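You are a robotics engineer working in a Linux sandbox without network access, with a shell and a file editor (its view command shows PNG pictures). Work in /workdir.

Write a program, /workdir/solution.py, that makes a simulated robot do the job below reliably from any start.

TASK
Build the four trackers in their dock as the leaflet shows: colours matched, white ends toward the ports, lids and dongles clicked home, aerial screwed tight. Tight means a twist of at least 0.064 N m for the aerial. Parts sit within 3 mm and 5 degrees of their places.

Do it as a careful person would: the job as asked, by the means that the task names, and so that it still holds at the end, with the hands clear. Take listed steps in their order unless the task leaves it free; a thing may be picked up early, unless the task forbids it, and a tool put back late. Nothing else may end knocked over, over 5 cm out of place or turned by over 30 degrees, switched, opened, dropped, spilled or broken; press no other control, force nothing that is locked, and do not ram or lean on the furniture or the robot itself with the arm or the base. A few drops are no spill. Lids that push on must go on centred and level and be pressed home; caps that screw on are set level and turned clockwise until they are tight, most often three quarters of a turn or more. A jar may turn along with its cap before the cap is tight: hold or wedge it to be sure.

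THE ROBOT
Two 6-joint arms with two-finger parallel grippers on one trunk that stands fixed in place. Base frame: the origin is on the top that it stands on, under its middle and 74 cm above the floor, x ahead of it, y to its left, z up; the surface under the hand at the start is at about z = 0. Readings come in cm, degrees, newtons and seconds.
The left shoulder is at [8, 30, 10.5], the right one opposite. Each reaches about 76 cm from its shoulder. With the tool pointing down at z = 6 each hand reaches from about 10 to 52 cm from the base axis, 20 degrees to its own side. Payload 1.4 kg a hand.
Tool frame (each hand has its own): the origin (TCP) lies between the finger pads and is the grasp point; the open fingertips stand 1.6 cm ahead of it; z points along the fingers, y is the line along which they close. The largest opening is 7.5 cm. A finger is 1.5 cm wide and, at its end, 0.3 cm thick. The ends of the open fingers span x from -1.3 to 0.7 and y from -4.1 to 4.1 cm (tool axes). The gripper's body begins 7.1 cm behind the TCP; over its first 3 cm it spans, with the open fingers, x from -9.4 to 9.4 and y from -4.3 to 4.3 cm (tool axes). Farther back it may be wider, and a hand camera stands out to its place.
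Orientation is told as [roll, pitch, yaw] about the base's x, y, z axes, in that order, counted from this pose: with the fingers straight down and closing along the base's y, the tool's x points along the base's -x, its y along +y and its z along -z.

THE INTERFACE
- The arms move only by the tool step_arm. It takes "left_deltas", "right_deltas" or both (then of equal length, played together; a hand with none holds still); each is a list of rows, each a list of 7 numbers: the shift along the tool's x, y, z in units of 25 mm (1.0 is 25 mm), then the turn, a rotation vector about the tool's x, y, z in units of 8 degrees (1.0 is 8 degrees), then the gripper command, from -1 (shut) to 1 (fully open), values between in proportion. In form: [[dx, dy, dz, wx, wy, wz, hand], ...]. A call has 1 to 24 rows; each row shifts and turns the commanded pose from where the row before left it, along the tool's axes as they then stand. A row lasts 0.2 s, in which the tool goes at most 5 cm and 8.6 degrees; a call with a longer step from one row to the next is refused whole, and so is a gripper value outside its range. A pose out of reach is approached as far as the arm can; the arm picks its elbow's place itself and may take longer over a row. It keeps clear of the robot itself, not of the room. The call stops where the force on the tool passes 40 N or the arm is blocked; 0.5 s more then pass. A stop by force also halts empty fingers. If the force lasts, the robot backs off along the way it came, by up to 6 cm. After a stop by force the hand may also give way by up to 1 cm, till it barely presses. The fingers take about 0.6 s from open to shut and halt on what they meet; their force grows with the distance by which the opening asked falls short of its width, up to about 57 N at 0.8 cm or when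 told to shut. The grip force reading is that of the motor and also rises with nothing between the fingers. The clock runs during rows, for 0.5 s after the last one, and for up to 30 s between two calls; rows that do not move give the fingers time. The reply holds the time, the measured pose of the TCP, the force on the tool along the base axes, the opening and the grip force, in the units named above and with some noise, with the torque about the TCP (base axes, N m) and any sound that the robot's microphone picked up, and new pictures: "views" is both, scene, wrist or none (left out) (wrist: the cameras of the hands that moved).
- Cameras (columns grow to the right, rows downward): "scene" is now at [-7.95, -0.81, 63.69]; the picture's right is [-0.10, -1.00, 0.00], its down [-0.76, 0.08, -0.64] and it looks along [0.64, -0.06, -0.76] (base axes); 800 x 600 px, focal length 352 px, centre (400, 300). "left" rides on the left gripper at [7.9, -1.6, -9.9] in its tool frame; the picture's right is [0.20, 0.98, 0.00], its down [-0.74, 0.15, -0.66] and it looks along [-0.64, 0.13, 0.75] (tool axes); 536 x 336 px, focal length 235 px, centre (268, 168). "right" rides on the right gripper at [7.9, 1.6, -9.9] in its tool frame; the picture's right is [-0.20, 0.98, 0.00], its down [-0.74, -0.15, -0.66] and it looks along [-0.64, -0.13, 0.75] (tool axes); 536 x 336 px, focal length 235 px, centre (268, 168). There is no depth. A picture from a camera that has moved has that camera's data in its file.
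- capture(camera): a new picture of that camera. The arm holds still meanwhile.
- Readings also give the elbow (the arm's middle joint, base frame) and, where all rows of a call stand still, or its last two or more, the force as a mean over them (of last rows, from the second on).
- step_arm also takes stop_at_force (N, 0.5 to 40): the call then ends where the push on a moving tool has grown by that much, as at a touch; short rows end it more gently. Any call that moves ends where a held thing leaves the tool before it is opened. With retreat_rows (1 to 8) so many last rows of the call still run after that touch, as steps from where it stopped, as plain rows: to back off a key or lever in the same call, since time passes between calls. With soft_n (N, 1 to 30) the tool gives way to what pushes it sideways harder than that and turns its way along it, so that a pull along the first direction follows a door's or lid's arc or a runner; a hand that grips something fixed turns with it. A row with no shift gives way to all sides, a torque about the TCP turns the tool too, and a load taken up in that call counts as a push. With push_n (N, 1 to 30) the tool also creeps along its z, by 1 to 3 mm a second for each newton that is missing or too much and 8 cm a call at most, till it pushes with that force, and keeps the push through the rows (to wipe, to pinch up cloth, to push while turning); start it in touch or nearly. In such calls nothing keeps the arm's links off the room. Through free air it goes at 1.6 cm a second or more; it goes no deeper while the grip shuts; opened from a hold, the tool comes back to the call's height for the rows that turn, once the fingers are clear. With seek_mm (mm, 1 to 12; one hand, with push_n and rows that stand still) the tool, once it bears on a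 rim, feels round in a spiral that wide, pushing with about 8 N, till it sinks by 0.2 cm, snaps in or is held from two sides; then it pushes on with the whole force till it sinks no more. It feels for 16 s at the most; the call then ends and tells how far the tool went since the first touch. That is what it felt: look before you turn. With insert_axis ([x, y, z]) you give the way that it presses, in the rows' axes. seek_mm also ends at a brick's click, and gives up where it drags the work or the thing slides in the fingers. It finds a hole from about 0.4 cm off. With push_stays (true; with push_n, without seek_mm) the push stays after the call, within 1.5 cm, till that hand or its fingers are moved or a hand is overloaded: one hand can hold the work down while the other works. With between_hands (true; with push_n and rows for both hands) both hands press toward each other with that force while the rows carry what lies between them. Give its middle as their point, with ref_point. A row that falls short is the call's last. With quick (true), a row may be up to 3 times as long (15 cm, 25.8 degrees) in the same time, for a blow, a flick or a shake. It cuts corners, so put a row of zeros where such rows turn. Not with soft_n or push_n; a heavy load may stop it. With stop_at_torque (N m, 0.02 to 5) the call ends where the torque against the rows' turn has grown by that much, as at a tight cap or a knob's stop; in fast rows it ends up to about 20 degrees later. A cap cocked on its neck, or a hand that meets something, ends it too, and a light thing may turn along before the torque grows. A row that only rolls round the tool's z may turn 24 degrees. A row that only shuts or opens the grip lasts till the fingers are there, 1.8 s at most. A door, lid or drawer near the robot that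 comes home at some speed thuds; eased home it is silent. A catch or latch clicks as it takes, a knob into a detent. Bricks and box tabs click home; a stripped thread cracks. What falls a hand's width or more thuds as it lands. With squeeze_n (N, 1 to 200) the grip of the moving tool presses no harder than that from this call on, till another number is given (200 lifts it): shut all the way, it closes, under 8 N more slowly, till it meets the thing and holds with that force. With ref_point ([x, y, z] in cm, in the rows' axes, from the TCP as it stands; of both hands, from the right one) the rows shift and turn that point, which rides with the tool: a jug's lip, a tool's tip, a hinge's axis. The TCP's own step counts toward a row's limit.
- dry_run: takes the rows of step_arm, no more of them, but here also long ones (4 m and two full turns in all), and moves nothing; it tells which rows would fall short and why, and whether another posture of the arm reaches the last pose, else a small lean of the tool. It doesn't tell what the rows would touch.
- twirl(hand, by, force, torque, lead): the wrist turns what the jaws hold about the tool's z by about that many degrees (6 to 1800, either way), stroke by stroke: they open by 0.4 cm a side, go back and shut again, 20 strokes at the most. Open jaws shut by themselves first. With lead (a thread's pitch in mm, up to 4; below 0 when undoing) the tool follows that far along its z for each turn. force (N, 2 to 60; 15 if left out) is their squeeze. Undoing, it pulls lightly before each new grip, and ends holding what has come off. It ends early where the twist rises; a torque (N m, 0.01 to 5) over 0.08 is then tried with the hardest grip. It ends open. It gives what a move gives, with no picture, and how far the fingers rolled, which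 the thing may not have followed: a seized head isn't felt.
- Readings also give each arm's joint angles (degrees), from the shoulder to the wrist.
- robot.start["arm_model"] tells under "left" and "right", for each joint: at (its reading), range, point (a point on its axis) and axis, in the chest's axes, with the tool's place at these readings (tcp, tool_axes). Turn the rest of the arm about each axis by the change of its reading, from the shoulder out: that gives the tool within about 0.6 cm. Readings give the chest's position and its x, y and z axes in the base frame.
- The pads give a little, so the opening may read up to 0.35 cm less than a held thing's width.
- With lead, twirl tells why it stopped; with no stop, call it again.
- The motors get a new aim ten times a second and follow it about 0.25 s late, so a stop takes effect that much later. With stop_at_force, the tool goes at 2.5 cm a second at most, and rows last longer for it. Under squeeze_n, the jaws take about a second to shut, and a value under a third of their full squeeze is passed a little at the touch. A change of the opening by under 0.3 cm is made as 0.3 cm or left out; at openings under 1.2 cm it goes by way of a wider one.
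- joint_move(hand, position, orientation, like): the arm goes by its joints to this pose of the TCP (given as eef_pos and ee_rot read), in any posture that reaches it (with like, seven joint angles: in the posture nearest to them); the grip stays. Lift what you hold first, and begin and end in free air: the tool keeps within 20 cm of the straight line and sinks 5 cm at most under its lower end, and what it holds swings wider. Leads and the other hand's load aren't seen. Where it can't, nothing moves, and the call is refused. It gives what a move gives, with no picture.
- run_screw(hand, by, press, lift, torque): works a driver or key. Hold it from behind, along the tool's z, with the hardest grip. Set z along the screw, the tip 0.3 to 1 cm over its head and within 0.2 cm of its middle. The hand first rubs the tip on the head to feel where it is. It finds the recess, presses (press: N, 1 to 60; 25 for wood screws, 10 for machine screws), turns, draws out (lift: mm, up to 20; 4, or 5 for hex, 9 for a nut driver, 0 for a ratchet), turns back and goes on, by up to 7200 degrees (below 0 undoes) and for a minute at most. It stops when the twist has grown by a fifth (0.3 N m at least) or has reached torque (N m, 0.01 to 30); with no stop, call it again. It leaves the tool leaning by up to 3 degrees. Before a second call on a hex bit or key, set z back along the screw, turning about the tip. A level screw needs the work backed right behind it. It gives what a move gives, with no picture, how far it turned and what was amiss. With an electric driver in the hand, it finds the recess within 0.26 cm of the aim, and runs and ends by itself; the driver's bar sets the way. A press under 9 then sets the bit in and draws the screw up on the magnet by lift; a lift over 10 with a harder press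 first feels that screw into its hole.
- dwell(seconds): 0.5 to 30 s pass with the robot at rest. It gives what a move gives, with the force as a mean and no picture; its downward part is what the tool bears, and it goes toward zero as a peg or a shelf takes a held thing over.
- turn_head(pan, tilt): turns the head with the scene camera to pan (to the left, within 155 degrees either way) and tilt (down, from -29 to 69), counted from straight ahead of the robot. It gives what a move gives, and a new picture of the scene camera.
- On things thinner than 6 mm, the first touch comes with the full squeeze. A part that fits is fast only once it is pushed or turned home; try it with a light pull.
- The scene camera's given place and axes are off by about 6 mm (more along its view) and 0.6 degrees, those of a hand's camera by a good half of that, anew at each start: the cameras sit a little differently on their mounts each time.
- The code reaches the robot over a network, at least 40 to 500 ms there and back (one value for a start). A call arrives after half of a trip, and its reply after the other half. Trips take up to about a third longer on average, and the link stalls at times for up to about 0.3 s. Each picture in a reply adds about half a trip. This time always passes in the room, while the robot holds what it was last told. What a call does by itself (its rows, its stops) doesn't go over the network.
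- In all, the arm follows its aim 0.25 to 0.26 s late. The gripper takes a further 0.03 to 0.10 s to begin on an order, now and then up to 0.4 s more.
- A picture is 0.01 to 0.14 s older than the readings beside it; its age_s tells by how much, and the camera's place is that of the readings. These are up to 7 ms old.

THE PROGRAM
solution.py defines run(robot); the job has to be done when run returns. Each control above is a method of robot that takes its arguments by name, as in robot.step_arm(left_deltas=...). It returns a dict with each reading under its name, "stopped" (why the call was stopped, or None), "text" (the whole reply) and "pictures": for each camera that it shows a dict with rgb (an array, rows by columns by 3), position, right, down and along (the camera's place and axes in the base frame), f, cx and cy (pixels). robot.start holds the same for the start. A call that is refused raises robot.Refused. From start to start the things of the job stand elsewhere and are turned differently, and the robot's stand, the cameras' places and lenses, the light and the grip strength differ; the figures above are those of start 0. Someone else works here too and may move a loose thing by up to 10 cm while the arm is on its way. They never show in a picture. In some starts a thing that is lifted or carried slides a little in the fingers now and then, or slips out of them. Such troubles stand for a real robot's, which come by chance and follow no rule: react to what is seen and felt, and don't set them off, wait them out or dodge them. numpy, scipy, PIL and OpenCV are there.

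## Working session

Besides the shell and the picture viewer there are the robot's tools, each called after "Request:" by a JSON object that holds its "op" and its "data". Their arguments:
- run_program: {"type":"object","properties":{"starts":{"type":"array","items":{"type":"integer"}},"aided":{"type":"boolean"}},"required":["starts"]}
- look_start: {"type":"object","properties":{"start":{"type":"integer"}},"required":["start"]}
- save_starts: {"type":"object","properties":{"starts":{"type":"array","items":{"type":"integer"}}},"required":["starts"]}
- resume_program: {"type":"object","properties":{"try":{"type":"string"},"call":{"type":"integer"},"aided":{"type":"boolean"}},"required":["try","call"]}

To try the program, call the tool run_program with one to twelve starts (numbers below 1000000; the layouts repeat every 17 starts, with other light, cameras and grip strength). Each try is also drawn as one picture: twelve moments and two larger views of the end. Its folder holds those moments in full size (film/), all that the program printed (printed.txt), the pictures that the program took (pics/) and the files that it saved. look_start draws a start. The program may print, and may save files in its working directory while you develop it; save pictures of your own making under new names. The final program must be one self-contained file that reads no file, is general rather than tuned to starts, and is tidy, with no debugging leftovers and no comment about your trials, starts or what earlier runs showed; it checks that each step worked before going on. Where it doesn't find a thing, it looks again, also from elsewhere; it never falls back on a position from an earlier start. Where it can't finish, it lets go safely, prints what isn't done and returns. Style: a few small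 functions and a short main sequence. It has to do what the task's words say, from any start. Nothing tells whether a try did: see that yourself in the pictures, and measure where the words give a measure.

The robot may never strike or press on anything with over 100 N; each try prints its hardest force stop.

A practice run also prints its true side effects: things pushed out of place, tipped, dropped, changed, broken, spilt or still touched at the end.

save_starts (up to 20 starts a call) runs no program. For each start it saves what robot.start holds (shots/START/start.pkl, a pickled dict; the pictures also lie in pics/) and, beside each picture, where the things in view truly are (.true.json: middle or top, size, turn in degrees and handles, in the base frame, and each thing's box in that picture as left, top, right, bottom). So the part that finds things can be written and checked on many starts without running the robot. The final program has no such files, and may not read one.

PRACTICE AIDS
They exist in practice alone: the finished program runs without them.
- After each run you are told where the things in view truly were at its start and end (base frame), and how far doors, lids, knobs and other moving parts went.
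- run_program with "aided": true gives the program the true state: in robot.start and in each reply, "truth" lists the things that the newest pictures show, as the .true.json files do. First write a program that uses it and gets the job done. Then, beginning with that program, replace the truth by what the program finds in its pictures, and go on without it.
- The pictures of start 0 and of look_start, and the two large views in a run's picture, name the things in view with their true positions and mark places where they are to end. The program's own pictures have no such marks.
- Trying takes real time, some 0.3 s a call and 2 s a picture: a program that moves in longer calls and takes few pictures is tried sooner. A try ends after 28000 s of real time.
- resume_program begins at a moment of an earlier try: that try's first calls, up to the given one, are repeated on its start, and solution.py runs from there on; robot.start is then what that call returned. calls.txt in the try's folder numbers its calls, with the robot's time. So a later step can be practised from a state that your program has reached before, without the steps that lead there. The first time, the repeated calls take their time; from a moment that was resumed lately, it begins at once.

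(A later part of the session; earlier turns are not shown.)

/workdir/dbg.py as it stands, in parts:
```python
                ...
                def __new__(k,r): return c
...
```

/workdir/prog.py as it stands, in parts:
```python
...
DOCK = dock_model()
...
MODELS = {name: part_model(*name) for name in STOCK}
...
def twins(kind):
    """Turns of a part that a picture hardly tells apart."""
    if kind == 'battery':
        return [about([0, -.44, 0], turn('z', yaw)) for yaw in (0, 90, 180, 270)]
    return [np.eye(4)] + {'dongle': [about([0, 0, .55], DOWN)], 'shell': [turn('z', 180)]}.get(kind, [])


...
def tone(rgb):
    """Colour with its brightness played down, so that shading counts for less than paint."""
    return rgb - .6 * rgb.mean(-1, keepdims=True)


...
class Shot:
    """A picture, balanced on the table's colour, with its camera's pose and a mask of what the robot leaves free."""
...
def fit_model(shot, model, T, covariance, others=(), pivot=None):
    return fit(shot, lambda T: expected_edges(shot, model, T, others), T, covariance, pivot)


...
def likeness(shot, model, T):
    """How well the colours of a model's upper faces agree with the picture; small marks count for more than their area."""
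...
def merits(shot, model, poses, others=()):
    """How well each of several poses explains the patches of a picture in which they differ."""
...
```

```bash
cd /workdir; cat src/3_vision.py
```

```text
# ---------------------------------------------------------------- Fitting a model to a picture

def tone(rgb):
    """Colour with its brightness played down, so that shading counts for less than paint."""
    return rgb - .6 * rgb.mean(-1, keepdims=True)


def tint(rgb):
    """Colour as saturation plus a little log brightness; the table's is zero."""
    light = rgb.mean(-1, keepdims=True)
    return (rgb - light) / (light + .12) + .25 * np.log(light + .05)


def sample(image, uv):
    if not uv.size:
        return np.zeros(uv.shape[:-1] + image.shape[2:])
    flat = uv.reshape(-1, uv.shape[-2], 2).astype(np.float32)
    return cv2.remap(image, flat, None, cv2.INTER_LINEAR).reshape(uv.shape[:-1] + image.shape[2:])


class Shot:
    """A picture, balanced on the table's colour, with its camera's pose and a mask of what the robot leaves free."""

    def __init__(self, picture, camera, hidden=()):
        self.camera, self.T = camera, camera()
        self.f, self.centre = picture['f'], np.array([picture['cx'], picture['cy']]) - .5
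        rgb = picture['rgb'].astype(np.float32)
        self.free = np.zeros(rgb.shape[:2], np.float32)
        self.free[3:-3, 3:-3] = 1
        self.free = self.without(hidden)
        few = rgb[::4, ::4][self.free[::4, ::4] > 0]
        pale = few[few.min(1) >= min(.74, np.median(few.min(1) / (few.max(1) + 1))) * few.max(1)]
        self.rgb = rgb / np.median(pale[pale.sum(1) >= np.percentile(pale.sum(1), 55)], 0)
        self.tone = tone(self.rgb)

    def pixels(self, points):
        p = apply(inv(self.T), points)
        return p[..., :2] / np.maximum(p[..., 2:], .5) * self.f + self.centre

    def rays(self, uv):
        return unit(np.c_[(uv - self.centre) / self.f, np.ones(len(uv))]) @ self.T[:3, :3].T

    def shows(self, points):
        """The share of these points that is in view."""
        return np.mean(sample(self.free, self.pixels(points)[None])[0] * (apply(inv(self.T), points)[:, 2] > 1))

    def without(self, bodies):
        """The free mask, less the hulls of these sets of points."""
        free = self.free.copy()
        for points in bodies:
            points = points[apply(inv(self.T), points)[:, 2] > .5]
            if len(points):
                hull = cv2.convexHull(self.pixels(points).round().astype(np.int32))
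                cv2.fillConvexPoly(free, hull, 0)
                cv2.polylines(free, [hull], True, 0, 5)
        return free


def render(scene, eye, rays):
    depth, colour = np.full(len(rays), 1e5), np.ones((len(rays), 3))
    for model, T in scene:
        d, c = model.cast(T, eye, rays)
        colour[d < depth], depth = c[d < depth], np.minimum(d, depth)
    return depth, colour


def expected_edges(shot, model, T, others):
    """The model's points that should show as edges, their normals in the picture, and the steps in tone there."""
    eye, points = shot.T[:3, 3], apply(T, model.points)
    uv = shot.pixels(points)
    keep = sample(shot.free, uv[None])[0] > .99
    uv, points = uv[keep], points[keep]
    across = unit(shot.pixels(points + .01 * model.tangents[keep] @ T[:3, :3].T) - uv)[:, ::-1] * [1, -1]
    offsets = np.array([-1.4, -.05, .05, 1.4])[:, None, None]
    depth, colour = render([(model, T), *others], eye, shot.rays((uv + offsets * across).reshape(-1, 2)))
    depth, colour = depth.reshape(4, len(uv)), tone(colour).reshape(4, len(uv), 3)
    step = colour[2] - colour[1]
    size = norm(step, axis=1)
    good = ((abs(depth[1:3].min(0) - norm(points - eye, axis=1)) < .08) & (size > .19)
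            & (norm(colour[3] - colour[0] - step, axis=1) < .3 * size))
    return points[good], across[good], step[good]


def find_edges(shot, uv, across, step, reach):
    """Looks across each expected edge for its step; gives where that lies, and whether it was found."""
    s = np.arange(-reach - 1.25, reach + 1.26, .25)
    line = uv[:, None] + s[:, None] * across[:, None]
    profile = sum(sample(shot.tone, line + k * across[:, None, ::-1] * [1, -1]) for k in (-1, 0, 1)) / 3
    change, s, size = profile[:, 8:] - profile[:, :-8], s[4:-4], norm(step, axis=1)
    rise = (change * unit(step)[:, None]).sum(2)
    merit = np.minimum(rise, size[:, None]) + .1 * rise - .5 * np.sqrt(np.maximum((change ** 2).sum(2) - rise ** 2, 0))
    peak = (rise[:, 1:-1] >= rise[:, 2:]) & (rise[:, 1:-1] > rise[:, :-2]) & (sample(shot.free, line)[:, 5:-5] > .99)
    k, i = np.arange(len(uv)), np.where(peak, merit[:, 1:-1] * (1 - .4 * (s[1:-1] / reach) ** 2), -1).argmax(1) + 1
    window = np.clip(i[:, None] + np.arange(-4, 5), 0, len(s) - 1)
    weight = np.maximum(rise[k[:, None], window] - .6 * rise[k, i][:, None], 1e-9)
    offset = (weight * s[window]).sum(1) / weight.sum(1)
    return uv + offset[:, None] * across, peak[k, i - 1] & (merit[k, i] > .02 + .12 * size)


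def doubt(*spread):
    """The covariance of a pose that may be off by so many cm along, and so many degrees about, its axes."""
    return np.diag(np.r_[spread[:3], np.radians(spread[3:])] ** 2)


def sweep(shot, edges, pivot, covariance):
    """Tries many random moves about a pivot, ever finer; gives the pivot's pose that meets the edges best."""
    points, across, step = (a[::1 + len(a) // 150] for a in edges)
    points, root, best = apply(inv(pivot), points), np.linalg.cholesky(covariance), np.zeros(6)
    for scale, gap, count in ((1.2, 3.5, 2000), (.35, 2.2, 700), (.12, 1.5, 300)):
        draws = np.vstack([best, best + scale * rng.normal(size=(count, 6))])
        moves = draws @ root.T
        moved = points @ Rotation.from_rotvec(moves[:, 3:]).as_matrix().transpose(0, 2, 1) + moves[:, None, :3]
        uv = shot.pixels(apply(pivot, moved))
        change = sample(shot.tone, uv + gap * across) - sample(shot.tone, uv - gap * across)
        merit = np.maximum(1 - norm(change - .85 * step, axis=2) / norm(step, axis=1), 0) * sample(shot.free, uv)
        best = draws[(merit.mean(1) - .002 * (draws ** 2).sum(1)).argmax()]
    return pivot @ pose(root @ best)


def fit(shot, edges_at, T, covariance, pivot=None):
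    """Fits a pose near T to the edges in a picture. The covariance is that of the pivot, a frame fixed to it.

    Gives the pose, the share of edges that agree, and the information about the pivot's pose.
    """
    prior = shift(*T[:3, 3]) if pivot is None else pivot
    pivot, offset, firmness = prior, inv(prior) @ T, inv(covariance)
    for reach in (0, 3.5, 2, 1.5):
        edges = edges_at(pivot @ offset)
        if len(edges[0]) < 6:
            return T, 0., np.zeros((6, 6))
        if not reach:
            pivot = sweep(shot, edges, pivot, covariance)
            continue
        points, across = apply(inv(pivot), edges[0]), edges[1]
        target, found = find_edges(shot, shot.pixels(edges[0]), across, edges[2], reach)
        for scale in np.geomspace(reach / 2, max(.4, reach / 6), 5):
            to_camera = inv(shot.T) @ pivot
            p = apply(to_camera, points)
            miss = ((shot.pixels(apply(pivot, points)) - target) * across).sum(1)
            pull = np.c_[across, -(across * p[:, :2]).sum(1) / p[:, 2]] * shot.f / p[:, 2:] @ to_camera[:3, :3]
            J = np.c_[pull, np.cross(points, pull)]
            weight = found / (1 + (miss / scale) ** 2) ** 2 / (2 * scale) ** 2
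            information = J.T * weight @ J
            gradient = J.T @ (weight * miss) + firmness @ vector(inv(prior) @ pivot)
            pivot = pivot @ pose(-np.linalg.solve(information + firmness, gradient))
    return pivot @ offset, np.mean(found & (abs(miss) < .8)), information


def fit_model(shot, model, T, covariance, others=(), pivot=None):
    return fit(shot, lambda T: expected_edges(shot, model, T, others), T, covariance, pivot)


def resemblance(seen, colour, strictness=1):
    """From 1 down to 0. Pale colours are told by their tinge, since a shadow changes their brightness."""
    light = np.array([seen.mean(), colour.mean()]) + .1
    tinge = (np.array([seen, colour]) + .1) / light[:, None] - 1
    off = strictness * norm(tinge[0] - tinge[1]) / (.03 + .04 / light[1] + .4 * norm(tinge[1]))
    return 1 / (1 + off ** 2 + (np.log(light[0] / light[1]) / .6) ** 2)


def likeness(shot, model, T):
    """How well the colours of a model's upper faces agree with the picture; small marks count for more than their area."""
    above, eye = T[:3, 3] + [0, 0, 1000], shot.T[:3, 3]
    rays = unit(grid(*[np.linspace(-1, 1, 41) * norm(model.half)] * 2, [-1000]))
    depth, colour = model.cast(T, above, rays)
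    patches = np.float32(colour.sum(1) * (depth < 1e5)).reshape(41, 41)
    inner = (cv2.morphologyEx(patches, cv2.MORPH_GRADIENT, np.ones((3, 3))).ravel() == 0) & (depth < 1e5)
    points, colour = above + rays[inner] * depth[inner, None], colour[inner]
    uv = shot.pixels(points)[None]
    free = sample(shot.free, uv)[0] > .99
    shown = free & (abs(model.cast(T, eye, unit(points - eye))[0] - norm(points - eye, axis=1)) < .05)
    seen, patches = sample(shot.rgb, uv)[0], [shown & (colour == c).all(1) for c in np.unique(colour[shown], axis=0)]
    marks = [resemblance(np.median(seen[patch], 0), colour[patch][0]) for patch in patches]
    return np.average(marks, weights=np.sqrt(np.sum(patches, 1))) * min(1, .3 + free.mean()) if marks else 0.


def merits(shot, model, poses, others=()):
    """How well each of several poses explains the patches of a picture in which they differ."""
    corners = np.vstack([shot.pixels(apply(T, CORNERS * model.half)) for T in poses])
    uv = grid(*np.linspace(corners.min(0) - 5, corners.max(0) + 5, 60).T)
    uv, area = uv[sample(shot.free, uv[None])[0] > .99], np.prod(uv[61] - uv[0])
    seen, merit = sample(shot.rgb, uv[None])[0], np.zeros(len(poses))
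    colours = np.stack([render([(model, T), *others], shot.T[:3, 3], shot.rays(uv))[1] for T in poses], 1)
    bare = (colours == 1).all((1, 2)) & (seen.min(1) > .75 * seen.max(1))
    table = np.median(seen[bare], 0) if bare.any() else 1
    for patch in np.unique(colours, axis=0):
        here = seen[(colours == patch).all((1, 2))]
        typical = np.median(here, 0) / table
        marks = np.log([resemblance(typical, colour, 2.2) for colour in patch])
        marks -= 8 * np.minimum(norm(tint(typical) - tint(patch), axis=1), .6) ** 2
        merit += marks * len(here) / (len(here) + 40 / area)
    return merit


def recognise(shot, name, T, covariance, others=()):
    """Fits a thing near T, and finds out which way round it lies."""
    model = MODELS[name]
    T, agreed, _ = fit_model(shot, model, T, covariance, others)
    poses = [T @ twin for twin in twins(name[0])]
    merit = merits(shot, model, poses, others) if agreed and len(poses) > 1 else [0]
    if max(merit) > merit[0] + .3:
        T, agreed, _ = fit_model(shot, model, poses[np.argmax(merit)], doubt(.15, .15, .12, .7, .7, 3), others)
    return Thing(name, T, np.sqrt(agreed) * likeness(shot, model, T))


def right_way_up(shot, model, T):
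    """Only a part's top bears print: above 0 if the face in view agrees with that, below 0 if not, 0 if neither shows."""
    facing = unit(shot.T[:3, 3] - T[:3, 3]) @ T[:3, 2]
    points = apply(T, grid(np.linspace(-.9, .9, 19), np.linspace(-1.1, .5, 17), [np.sign(facing) * model.half[2]]))
    contrast = np.log(sample(shot.rgb, shot.pixels(points)[None])[0].mean(1) + .1).std()
    return facing * (min(contrast, .24) - .12) * (abs(facing) > .35 and shot.shows(points) > .95)


def camera_mount(picture, name):
    """The hand camera's pose on the tool, from the outline of the open fingers."""
    shot = Shot(picture, shift)
    lines = [(1, 2, .1, .9, 8), (2, 3, .1, .55, 8), (4, 0, .3, .7, 3), (5, 4, .4, .94, 12), (0, 1, .5, .5, 1)]
    points, tangents = np.array([((FINGER[a] + t * (FINGER[b] - FINGER[a]) + [0, 3.75, 0]) * [1, s, 1],
                                  (FINGER[b] - FINGER[a]) * [s, 1, s])
                                 for s in (-1, 1) for a, b, *span in lines for t in np.linspace(*span)]).transpose(1, 0, 2)

    def edges_at(T):
        across = unit(shot.pixels(apply(T, points + .01 * tangents)) - shot.pixels(apply(T, points)))[:, ::-1] * [1, -1]
        return apply(T, points), across, np.full((len(points), 3), .25)
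    T, quality, _ = fit(shot, edges_at, inv(MOUNT[name]), doubt(.2, .2, .45, .18, .18, .18), np.eye(4))
    return inv(T), quality


# ---------------------------------------------------------------- Finding things anywhere in a picture

CELL = .2
PLAN = np.stack(np.meshgrid(np.arange(-26, 82, CELL), np.arange(-86, 86, CELL), [0.], indexing='ij'), -1)[:, :, 0]
PALETTE = {**HUES, 'wood': WOOD, 'dark': (.3, .3, .33), 'table': (1, 1, 1), 'shade': (.72, .72, .72), 'tan': (1, .88, .7)}
BARE = list(PALETTE).index('table')  # this colour and those after it are the table's


class PlanView:
    """A picture laid flat on a level plane, with each cell named after the nearest colour of the palette.

    Nothing counts behind the `hidden` bodies; around the `dull` ones, only the parts' hues do.
    """

    def __init__(self, shot, height, hidden=(), dull=(), region=True):
        self.shot, self.points = shot, PLAN + [0, 0, height]
        uv, ahead = shot.pixels(self.points), (self.points - shot.T[:3, 3]) @ shot.T[:3, 2] > 1
        self.free = (sample(shot.without(hidden), uv) > .99) & ahead & region
        self.tint, self.label = np.zeros(PLAN.shape, np.float32), np.full(PLAN.shape[:2], -1)
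        self.tint[self.free] = seen = tint(sample(shot.rgb, uv)[self.free])
        shades = tint(np.array(list(PALETTE.values())))
        self.label[self.free] = ((shades ** 2).sum(1) - 2 * seen @ shades.T).argmin(1)
        self.free &= (sample(shot.without(dull), uv) > .99) | (self.label < len(HUES))
        self.label[~self.free] = -1

    def blobs(self, colour, least, most):
        """The cells of each patch of a colour whose area lies between these bounds."""
        mask = cv2.morphologyEx(np.uint8(self.label == list(PALETTE).index(colour)), cv2.MORPH_OPEN, np.ones((2, 2)))
        _, index, stats, _ = cv2.connectedComponentsWithStats(cv2.morphologyEx(mask, cv2.MORPH_CLOSE, np.ones((3, 3))))
        return [np.argwhere(index[i:i + h, j:j + w] == n) + [i, j]
                for n, (j, i, w, h, area) in enumerate(stats) if n and least < area * CELL ** 2 < most]

    def draw(self, model, T, border=1):
        """How a model would show: the first cell of its window, which cells it covers, and their tints."""
        eye, corners = self.shot.T[:3, 3], apply(T, CORNERS * model.half)
        flat = eye + (corners - eye) * ((self.points[0, 0, 2] - eye[2]) / np.minimum(corners[:, 2:] - eye[2], -3))
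        cells = np.clip((flat - PLAN[0, 0])[:, :2] / CELL, border, np.array(PLAN.shape[:2]) - border - 2).astype(int)
        first, last = cells.min(0) - border, cells.max(0) + border + 2
        points = self.points[first[0]:last[0], first[1]:last[1]]
        depth, colour = model.cast(T, eye, unit(points.reshape(-1, 3) - eye))
        covered = (depth < 1e5).reshape(points.shape[:2])
        return first, covered, tint(colour * .9).reshape(points.shape) * covered[..., None]

    def window(self, first, size):
        return slice(first[0], first[0] + size[0]), slice(first[1], first[1] + size[1])

    def background(self, window):
        bare = self.tint[window][self.label[window] >= BARE]
        return np.median(bare, 0) if len(bare) else np.zeros(3)

    def match(self, model, T, cells):
        """Slides a model over a patch: gives how much of the picture it explains at best, and its pose there."""
        first, covered, tints = self.draw(model, T)
        play = np.maximum((np.ptp(cells, axis=0) - covered.shape) // 2, 0) + 9
        start = np.maximum(first - play, 0)
        window = self.window(start, covered.shape + 2 * play)
        picture = np.dstack([self.tint[window] - self.background(window), np.ones_like(self.free[window])])
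        template = np.dstack([2 * tints, -(tints ** 2).sum(2)])
        gain = cv2.matchTemplate(np.float32(picture * self.free[window][..., None]), np.float32(template), cv2.TM_CCORR)
        best = np.unravel_index(gain.argmax(), gain.shape)
        return gain.max(), shift(*(start + best - first) * CELL) @ T

    def erase(self, model, T):
        first, covered, _ = self.draw(model, T, 3)
        window, near = self.window(first, covered.shape), cv2.dilate(np.uint8(covered), np.ones((5, 5))) > 0
        self.free[window][near], self.label[window][near] = False, -1


def explain(view, cells, names, tumbled):
    """The thing, out of these, that explains a patch best."""
    eye, middle = view.shot.T[:3, 3], view.points[tuple(cells.T)].mean(0)
    found = []
    for name in names:
        for unusual, rest in enumerate(resting_poses(name)[:None if tumbled else 1 + (name[0] == 'dongle')]):
            place = eye + (middle - eye) * (rest[2, 3] - eye[2]) / (middle[2] - eye[2])
            yaws = range(0, {'rack': 360, 'aerial': 1 if rest[2, 2] > .9 else 360}.get(name[0], 180), 18)
            tries = [view.match(MODELS[name], shift(*place[:2]) @ turn('z', yaw) @ rest, cells) for yaw in yaws]
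            found.append((*max(tries, key=lambda t: t[0]), name, unusual))
    best = max(gain for gain, *_ in found)
    things = [(recognise(view.shot, name, T, doubt(.25, .25, .12, .7, .7, 5)), unusual)
              for gain, T, name, unusual in found if gain > .85 * best]
    return max(things, key=lambda pair: pair[0].quality - .15 * bool(pair[1]), default=[None])[0]


def find_things(view, known=(), tumbled=False):
    """The loose things on the table, other than the known ones."""
    for thing in known:
        view.erase(thing.model, thing.T)
    searches = [('wood', 12, 110, [('rack', None)])]
    searches += [(colour, 7, 60, [('shell', colour), ('dongle', colour)]) for colour in HUES]
    searches += [('dark', 4, 110, [('lid', None), ('battery', None), ('aerial', None)])] * 2
    searches += [(colour, 1.5, 14, [('dongle', colour)]) for colour in HUES]
    things, tried = [], set()
    for colour, least, most, names in searches:
        for cells in view.blobs(colour, least, most):
            if (key := (*cells[0], len(cells))) not in tried and view.free[tuple(cells.T)].mean() > .6:
                tried.add(key)
                thing = explain(view, cells, names, tumbled)
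                if thing and thing.quality > .45:
                    things.append(thing)
                    view.erase(thing.model, thing.T)
    return things


def find_dock(shot):
    """Takes each coloured patch for one of the dock's marks, at every heading. Gives a pose and its merit."""
    view = PlanView(shot, DOCK_TOP)
    marks = {colour: [(x, -5.9), (x - 1.425, PORT_Y), (x + 1.425, PORT_Y)] for colour, x in BAYS.items()}
    probes = [(p, HUES[colour]) for colour in BAYS for p in marks[colour] + [(BAYS[colour] + s, -5.9) for s in (-1.4, 1.4)]]
    probes += [(p, GREY) for p in product((-13.6, -7, 0, 7, 13.6), (-5.7, 2))]
    points, wanted = np.array([p for p, _ in probes]), tint(np.array([c for _, c in probes]))
    turns = np.array([turn('z', yaw)[:2, :2].T for yaw in np.arange(0, 360, 1.5)])
    best = np.eye(4), 0.
    for colour in BAYS:
        for cells, mark in product(view.blobs(colour, .6, 8), marks[colour]):
            middle = PLAN[tuple(cells.T)].mean(0)[:2]
            seen = sample(view.tint, (((points - mark) @ turns + middle - PLAN[0, 0, :2]) / CELL)[..., ::-1])
            merit = np.exp(-(norm(seen - wanted, axis=2) / .4) ** 2).mean(1)
            if merit.max() > best[1]:
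                best = shift(*middle, DOCK_TOP) @ turn('z', 1.5 * merit.argmax()) @ shift(*-np.array(mark)), merit.max()
    return best


def find_leaflet(shot):
    """Searches for the leaflet's pattern of ink. Gives the pose of its foot (y points away) and its merit."""
    light = cv2.GaussianBlur(np.log(shot.rgb.mean(2) + .1), (0, 0), 2.5)
    points = apply(BOARD, np.pad(np.vstack([INK, PAPER]), ((0, 0), (0, 1))))
    pattern = unit(np.r_[np.full(len(INK), -1 / len(INK)), np.full(len(PAPER), 1 / len(PAPER))])
    tries = grid(np.arange(14, 68, 1.5), np.arange(-48, 48, 1.5), np.arange(-156, -23, 4))
    for step in (.5, .15, 0):
        merit = np.zeros(len(tries))
        for yaw in np.unique(tries[:, 2]):
            these = tries[:, 2] == yaw
            uv = shot.pixels(apply(turn('z', yaw), points) + (tries[these] * [1, 1, 0])[:, None])
            seen, free = sample(light, uv), sample(shot.free, uv)
            seen = (seen - (seen * free).sum(1, keepdims=True) / (free.sum(1, keepdims=True) + 1e-6)) * free
            merit[these] = seen @ pattern / np.hypot(norm(seen, axis=1), .4)
        best = tries[merit.argmax()]
        tries = best + grid(*[range(-5, 6)] * 3) * [step, step, 2.5 * step]
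    return shift(*best[:2]) @ turn('z', best[2]), merit.max()


# ---------------------------------------------------------------- Finding a fallen part, however it lies

FACES = np.array([np.eye(4), DOWN, *(turn(axis, angle) for axis in 'yx' for angle in (90, -90))])


def skin(model):
    """Points spread over a model's faces, the same with its hollows filled in, their outward areas and their tints."""
    step, patches = np.sqrt(model.half @ np.roll(model.half, 1)) / 5, []
    filled = Model(model.half, *(prism for prism in model.prisms if prism.kind == 'solid'))
    for R in FACES:
        half = abs(R[:2, :3]) @ model.half
        counts = np.ceil(2 * half / step)
        rays = unit(grid(*[(2 * np.arange(n) + 1 - n) / n * h for n, h in zip(counts, half)], [-1000]))
        (depth, colour), (outer, _) = (body.cast(R, [0, 0, 1000], rays) for body in (model, filled))
        points = [apply(inv(R), [0, 0, 1000] + rays * d[:, None]) for d in (depth, outer)]
        areas = np.tile(R[2, :3] * np.prod(2 * half / counts), (len(rays), 1))
        patches.append(np.array([*points, areas, tint(.9 * colour)])[:, depth < 1e5])
    return np.hstack(patches)


class Evidence:
    """Tells how much of what a known scene leaves unexplained in a picture a part would explain."""

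    def __init__(self, shot, scene, tints):
        self.shot, seen = shot, tint(shot.rgb[::2, ::2])
        depth, colour = render(scene, shot.T[:3, 3], shot.rays(2 * grid(*map(range, seen.shape[:2]))[:, ::-1]))
        misfit = lambda tints: np.minimum(norm(seen - tints, axis=2), .4) ** 2
        unexplained = misfit(tint(.9 * colour).reshape(seen.shape))
        too_wide = cv2.morphologyEx(np.uint8(unexplained > .1), cv2.MORPH_OPEN, np.ones((55, 55)))  # the floor, for one
        tints, self.which = np.unique(tints, axis=0, return_inverse=True)
        self.gains = np.float32(np.hstack([(unexplained - misfit(t)) * shot.free[::2, ::2] * (1 - too_wide) for t in tints]))
        self.depth = np.float32(depth.reshape(seen.shape[:2]))

    def gain(self, points, areas):
        sights, uv = points - self.shot.T[:3, 3], self.shot.pixels(points) / 2
        distance, inside = norm(sights, axis=2), abs(2 * uv[..., 0] / self.depth.shape[1] - 1) < 1
        area = np.maximum(-(areas * sights).sum(2), 0) / distance * inside * (distance < sample(self.depth, uv) + .5)
        return (sample(self.gains, uv + np.outer(self.which, [self.depth.shape[1], 0])) * area).sum(1)


def search_pose(shots, scene, model, near):
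    """Climbs by random steps, from many poses resting on the scene around a point, to the one that explains the pictures best."""
    points, outer, areas, tints = skin(model)
    views, rays = [Evidence(shot, scene, tints) for shot in shots], unit(grid(*[np.arange(-22, 22, .25)] * 2, [-1000]))
    relief = np.maximum(1000 + rays[:, 2] * render(scene, near + [0, 0, 1000], rays)[0], 0)
    relief = cv2.erode(np.float32(relief).reshape(176, 176).T, np.ones((3, 3)))

    def merit(rotations, places):
        """A pose is lifted out of the scene; floating and leaning count against it, the more with nothing to lean on."""
        turned, hull, facing = (vectors @ rotations.transpose(0, 2, 1) for vectors in (points, outer, areas))
        ground = sample(relief, 4 * (1.3 * turned + (places - near + 22)[:, None])[..., :2]).max(1) < .1
        rest = (sample(relief, 4 * (turned + (places - near + 22)[:, None])[..., :2]) - turned[..., 2]).max(1)
        places[:, 2] = np.maximum(places[:, 2], rest)
        gain = sum(view.gain(hull + places[:, None], facing) for view in views)
        lean = np.minimum(np.arccos(abs(rotations[:, 2]).max(1).clip(0, 1)) / .1, 1)
        return gain * (1 - (.01 + .15 * ground) * lean - .04 * np.minimum(places[:, 2] - rest, 2))

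    def yawed(faces):
        return Rotation.from_rotvec(np.outer(rng.uniform(0, 2 * np.pi, len(faces)), [0, 0, 1])).as_matrix() @ FACES[faces, :3, :3]

    places, chains = near + grid(*[np.arange(-15, 15.1, .5)] * 2, [0]), np.arange(120)
    places = places[np.argsort(-merit(yawed(rng.integers(0, 6, len(places))), places))[rng.integers(0, 40, len(chains))]]
    rotations = yawed(chains % 6)
    for scale in np.geomspace(1, .04, 50):
        steps = scale * rng.normal(size=(len(chains), 12, 6)) * [.8, .8, .8, .3, .3, .5] * (np.arange(12) > 0)[:, None]
        steps[..., 3:5] *= (chains >= 36)[:, None, None]  # the first chains stay level
        turns = Rotation.from_rotvec(steps[..., 3:].reshape(-1, 3)).as_matrix().reshape(-1, 12, 3, 3)
        rotations, places = (turns @ rotations[:, None]).reshape(-1, 3, 3), (places[:, None] + steps[..., :3]).reshape(-1, 3)
        gains = merit(rotations, places).reshape(-1, 12)
        kept = np.argsort(-gains.max(1))[:int(20 + 200 * scale)]
        best = 12 * kept + gains[kept].argmax(1)
        rotations, places, chains = rotations[best], places[best], chains[kept]
    return frame(places[0], *rotations[0].T[1:]), gains.max() / len(shots) / np.prod(model.half) ** (2 / 3)


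def fallen(shots, scene, name, near):
    """The part of this name that lies somewhere around a point on the table, if the pictures show it."""
    model = MODELS[name]
    T, merit = search_pose(shots, scene, model, near)
    poses = [T @ twin for twin in twins(name[0])]
    T = poses[sum(merits(shot, model, poses, scene) for shot in shots).argmax()]
    if name[0] in PRINTED and sum(right_way_up(shot, model, T) for shot in shots) < 0:
        T = T @ DOWN
    if name == AERIAL and T[2, 2] < .7:
        T = frame(T[:3, 3], unit(np.cross([0, 0, 1], T[:3, 2])), T[:3, 2])
    thing, standing = Thing(name, T, .7), name[0] in SLIM and T[2, 2] > .98
    level = thing.levelled()
    lying = T @ inv(level)
    thing.perched = not standing and (lying[2, 2] < .99 or T[2, 3] > level[2, 3] + .4)
    if not thing.perched:
        thing.T = shift(*T[:2, 3], lying[2, 3] * standing) @ turn('z', yaw_of(lying)) @ level
    agreed = max(fit_model(shot, model, thing.T, doubt(.3, .3, .2, 2, 2, 3), scene)[1] for shot in shots)
    return thing if merit > .1 and agreed > .5 else None
```

```bash
cd /workdir; export OMP_NUM_THREADS=1; cat > t22.py <<'E'
import pickle,glob,sys
from prog import *
def load(f):
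    tag,d,k=pickle.load(open(f,'rb')); s=Shot.__new__(Shot); s.__dict__.update(d); s.rgb=np.float32(s.rgb); s.free=np.float32(s.free); s.tone=tone(s.rgb); return tag,s,k
if __name__=='__main__':
  R={}
  for f in sorted(sum([glob.glob('runs/%s*/sh/*.pkl'%a) for a in sys.argv[1:]],[])):
    try: tag,s,k=load(f)
    except Exception: continue
    if tag!='straddle' or k['name'][0] in('aerial','lid'): continue
    oth=[(DOCK if n=='dock' else MODELS[n],X) for n,X in k['others']]; m=MODELS[k['name']]
    T,ag,_=fit_model(s,m,k['T'],k['cov'],oth); me=merits(s,m,[T@t for t in twins(k['name'][0])],oth) if ag else [0,0]
    R.setdefault(k['name'][0],[]).append((round(max(me[1:])-me[0],2),round(np.sqrt(ag)*likeness(s,m,T),2),f[5:]))
  for k,v in R.items():
    print(k,len(v),np.percentile([x[0] for x in v],[5,25,50,75,95]).round(1)); print(sorted(v)[-8:]); print(sorted(v,key=lambda x:x[1])[:8])
E
python3 t22.py 046 052 055
```

```text
shell 85 [-35.  -32.6 -30.2 -24.7 -22. ]
[(np.float64(-22.8), np.float64(0.96), '052_start222/sh/015.pkl'), (np.float64(-22.79), np.float64(0.94), '052_start228/sh/011.pkl'), (np.float64(-22.12), np.float64(0.9), '055_start235/sh/017.pkl'), (np.float64(-22.03), np.float64(0.82), '052_start226/sh/017.pkl'), (np.float64(-20.94), np.float64(0.9), '052_start227/sh/021.pkl'), (np.float64(-20.6), np.float64(0.7), '055_start235/sh/019.pkl'), (np.float64(-17.31), np.float64(0.59), '055_start230/sh/024.pkl'), (np.float64(35.01), np.float64(0.58), '052_start228/sh/029.pkl')]
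[(np.float64(-25.97), np.float64(0.57), '055_start230/sh/015.pkl'), (np.float64(35.01), np.float64(0.58), '052_start228/sh/029.pkl'), (np.float64(-29.04), np.float64(0.59), '046_start224/sh/019.pkl'), (np.float64(-17.31), np.float64(0.59), '055_start230/sh/024.pkl'), (np.float64(-33.81), np.float64(0.6), '055_start236/sh/046.pkl'), (np.float64(-24.69), np.float64(0.63), '055_start236/sh/039.pkl'), (np.float64(-24.57), np.float64(0.64), '046_start224/sh/034.pkl'), (np.float64(-24.01), np.float64(0.65), '055_start231/sh/013.pkl')]
battery 75 [-7.4 -5.  -3.1 -2.  -1.4]
[(np.float64(-1.6), np.float64(0.66), '052_start221/sh/052.pkl'), (np.float64(-1.53), np.float64(0.62), '046_start223/sh/042.pkl'), (np.float64(-1.45), np.float64(0.79), '052_start221/sh/058.pkl'), (np.float64(-1.43), np.float64(0.8), '055_start235/sh/037.pkl'), (np.float64(-1.42), np.float64(0.77), '055_start230/sh/053.pkl'), (np.float64(-1.42), np.float64(0.79), '052_start227/sh/057.pkl'), (np.float64(-1.4), np.float64(0.85), '046_start234/sh/033.pkl'), (np.float64(-1.28), np.float64(0.78), '046_start225/sh/045.pkl')]
[(np.float64(-6.14), np.float64(0.46), '052_start228/sh/056.pkl'), (np.float64(-4.56), np.float64(0.57), '055_start235/sh/060.pkl'), (np.float64(-6.98), np.float64(0.59), '055_start237/sh/052.pkl'), (np.float64(-1.53), np.float64(0.62), '046_start223/sh/042.pkl'), (np.float64(-5.12), np.float64(0.63), '046_start225/sh/057.pkl'), (np.float64(-3.12), np.float64(0.64), '055_start237/sh/040.pkl'), (np.float64(-2.23), np.float64(0.65), '055_start230/sh/041.pkl'), (np.float64(-1.6), np.float64(0.66), '052_start221/sh/052.pkl')]
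dongle 117 [-7.7 -6.8 -4.1 -0.9  0.1]
[(0, np.float64(0.0), '046_start225/sh/120.pkl'), (np.float64(0.08), np.float64(0.84), '055_start233/sh/114.pkl'), (np.float64(0.32), np.float64(0.77), '055_start232/sh/112.pkl'), (np.float64(0.37), np.float64(0.69), '055_start234/sh/114.pkl'), (np.float64(0.48), np.float64(0.74), '046_start225/sh/156.pkl'), (np.float64(0.77), np.float64(0.18), '052_start228/sh/133.pkl'), (np.float64(0.99), np.float64(0.41), '052_start228/sh/122.pkl'), (np.float64(3.6), np.float64(0.21), '046_start224/sh/108.pkl')]
[(0, np.float64(0.0), '046_start225/sh/120.pkl'), (np.float64(-0.23), np.float64(0.17), '052_start228/sh/171.pkl'), (np.float64(0.77), np.float64(0.18), '052_start228/sh/133.pkl'), (np.float64(-0.33), np.float64(0.18), '052_start228/sh/205.pkl'), (np.float64(-0.2), np.float64(0.19), '052_start228/sh/177.pkl'), (np.float64(-0.22), np.float64(0.19), '052_start228/sh/228.pkl'), (np.float64(3.6), np.float64(0.21), '046_start224/sh/108.pkl'), (np.float64(-6.71), np.float64(0.33), '055_start232/sh/099.pkl')]
```

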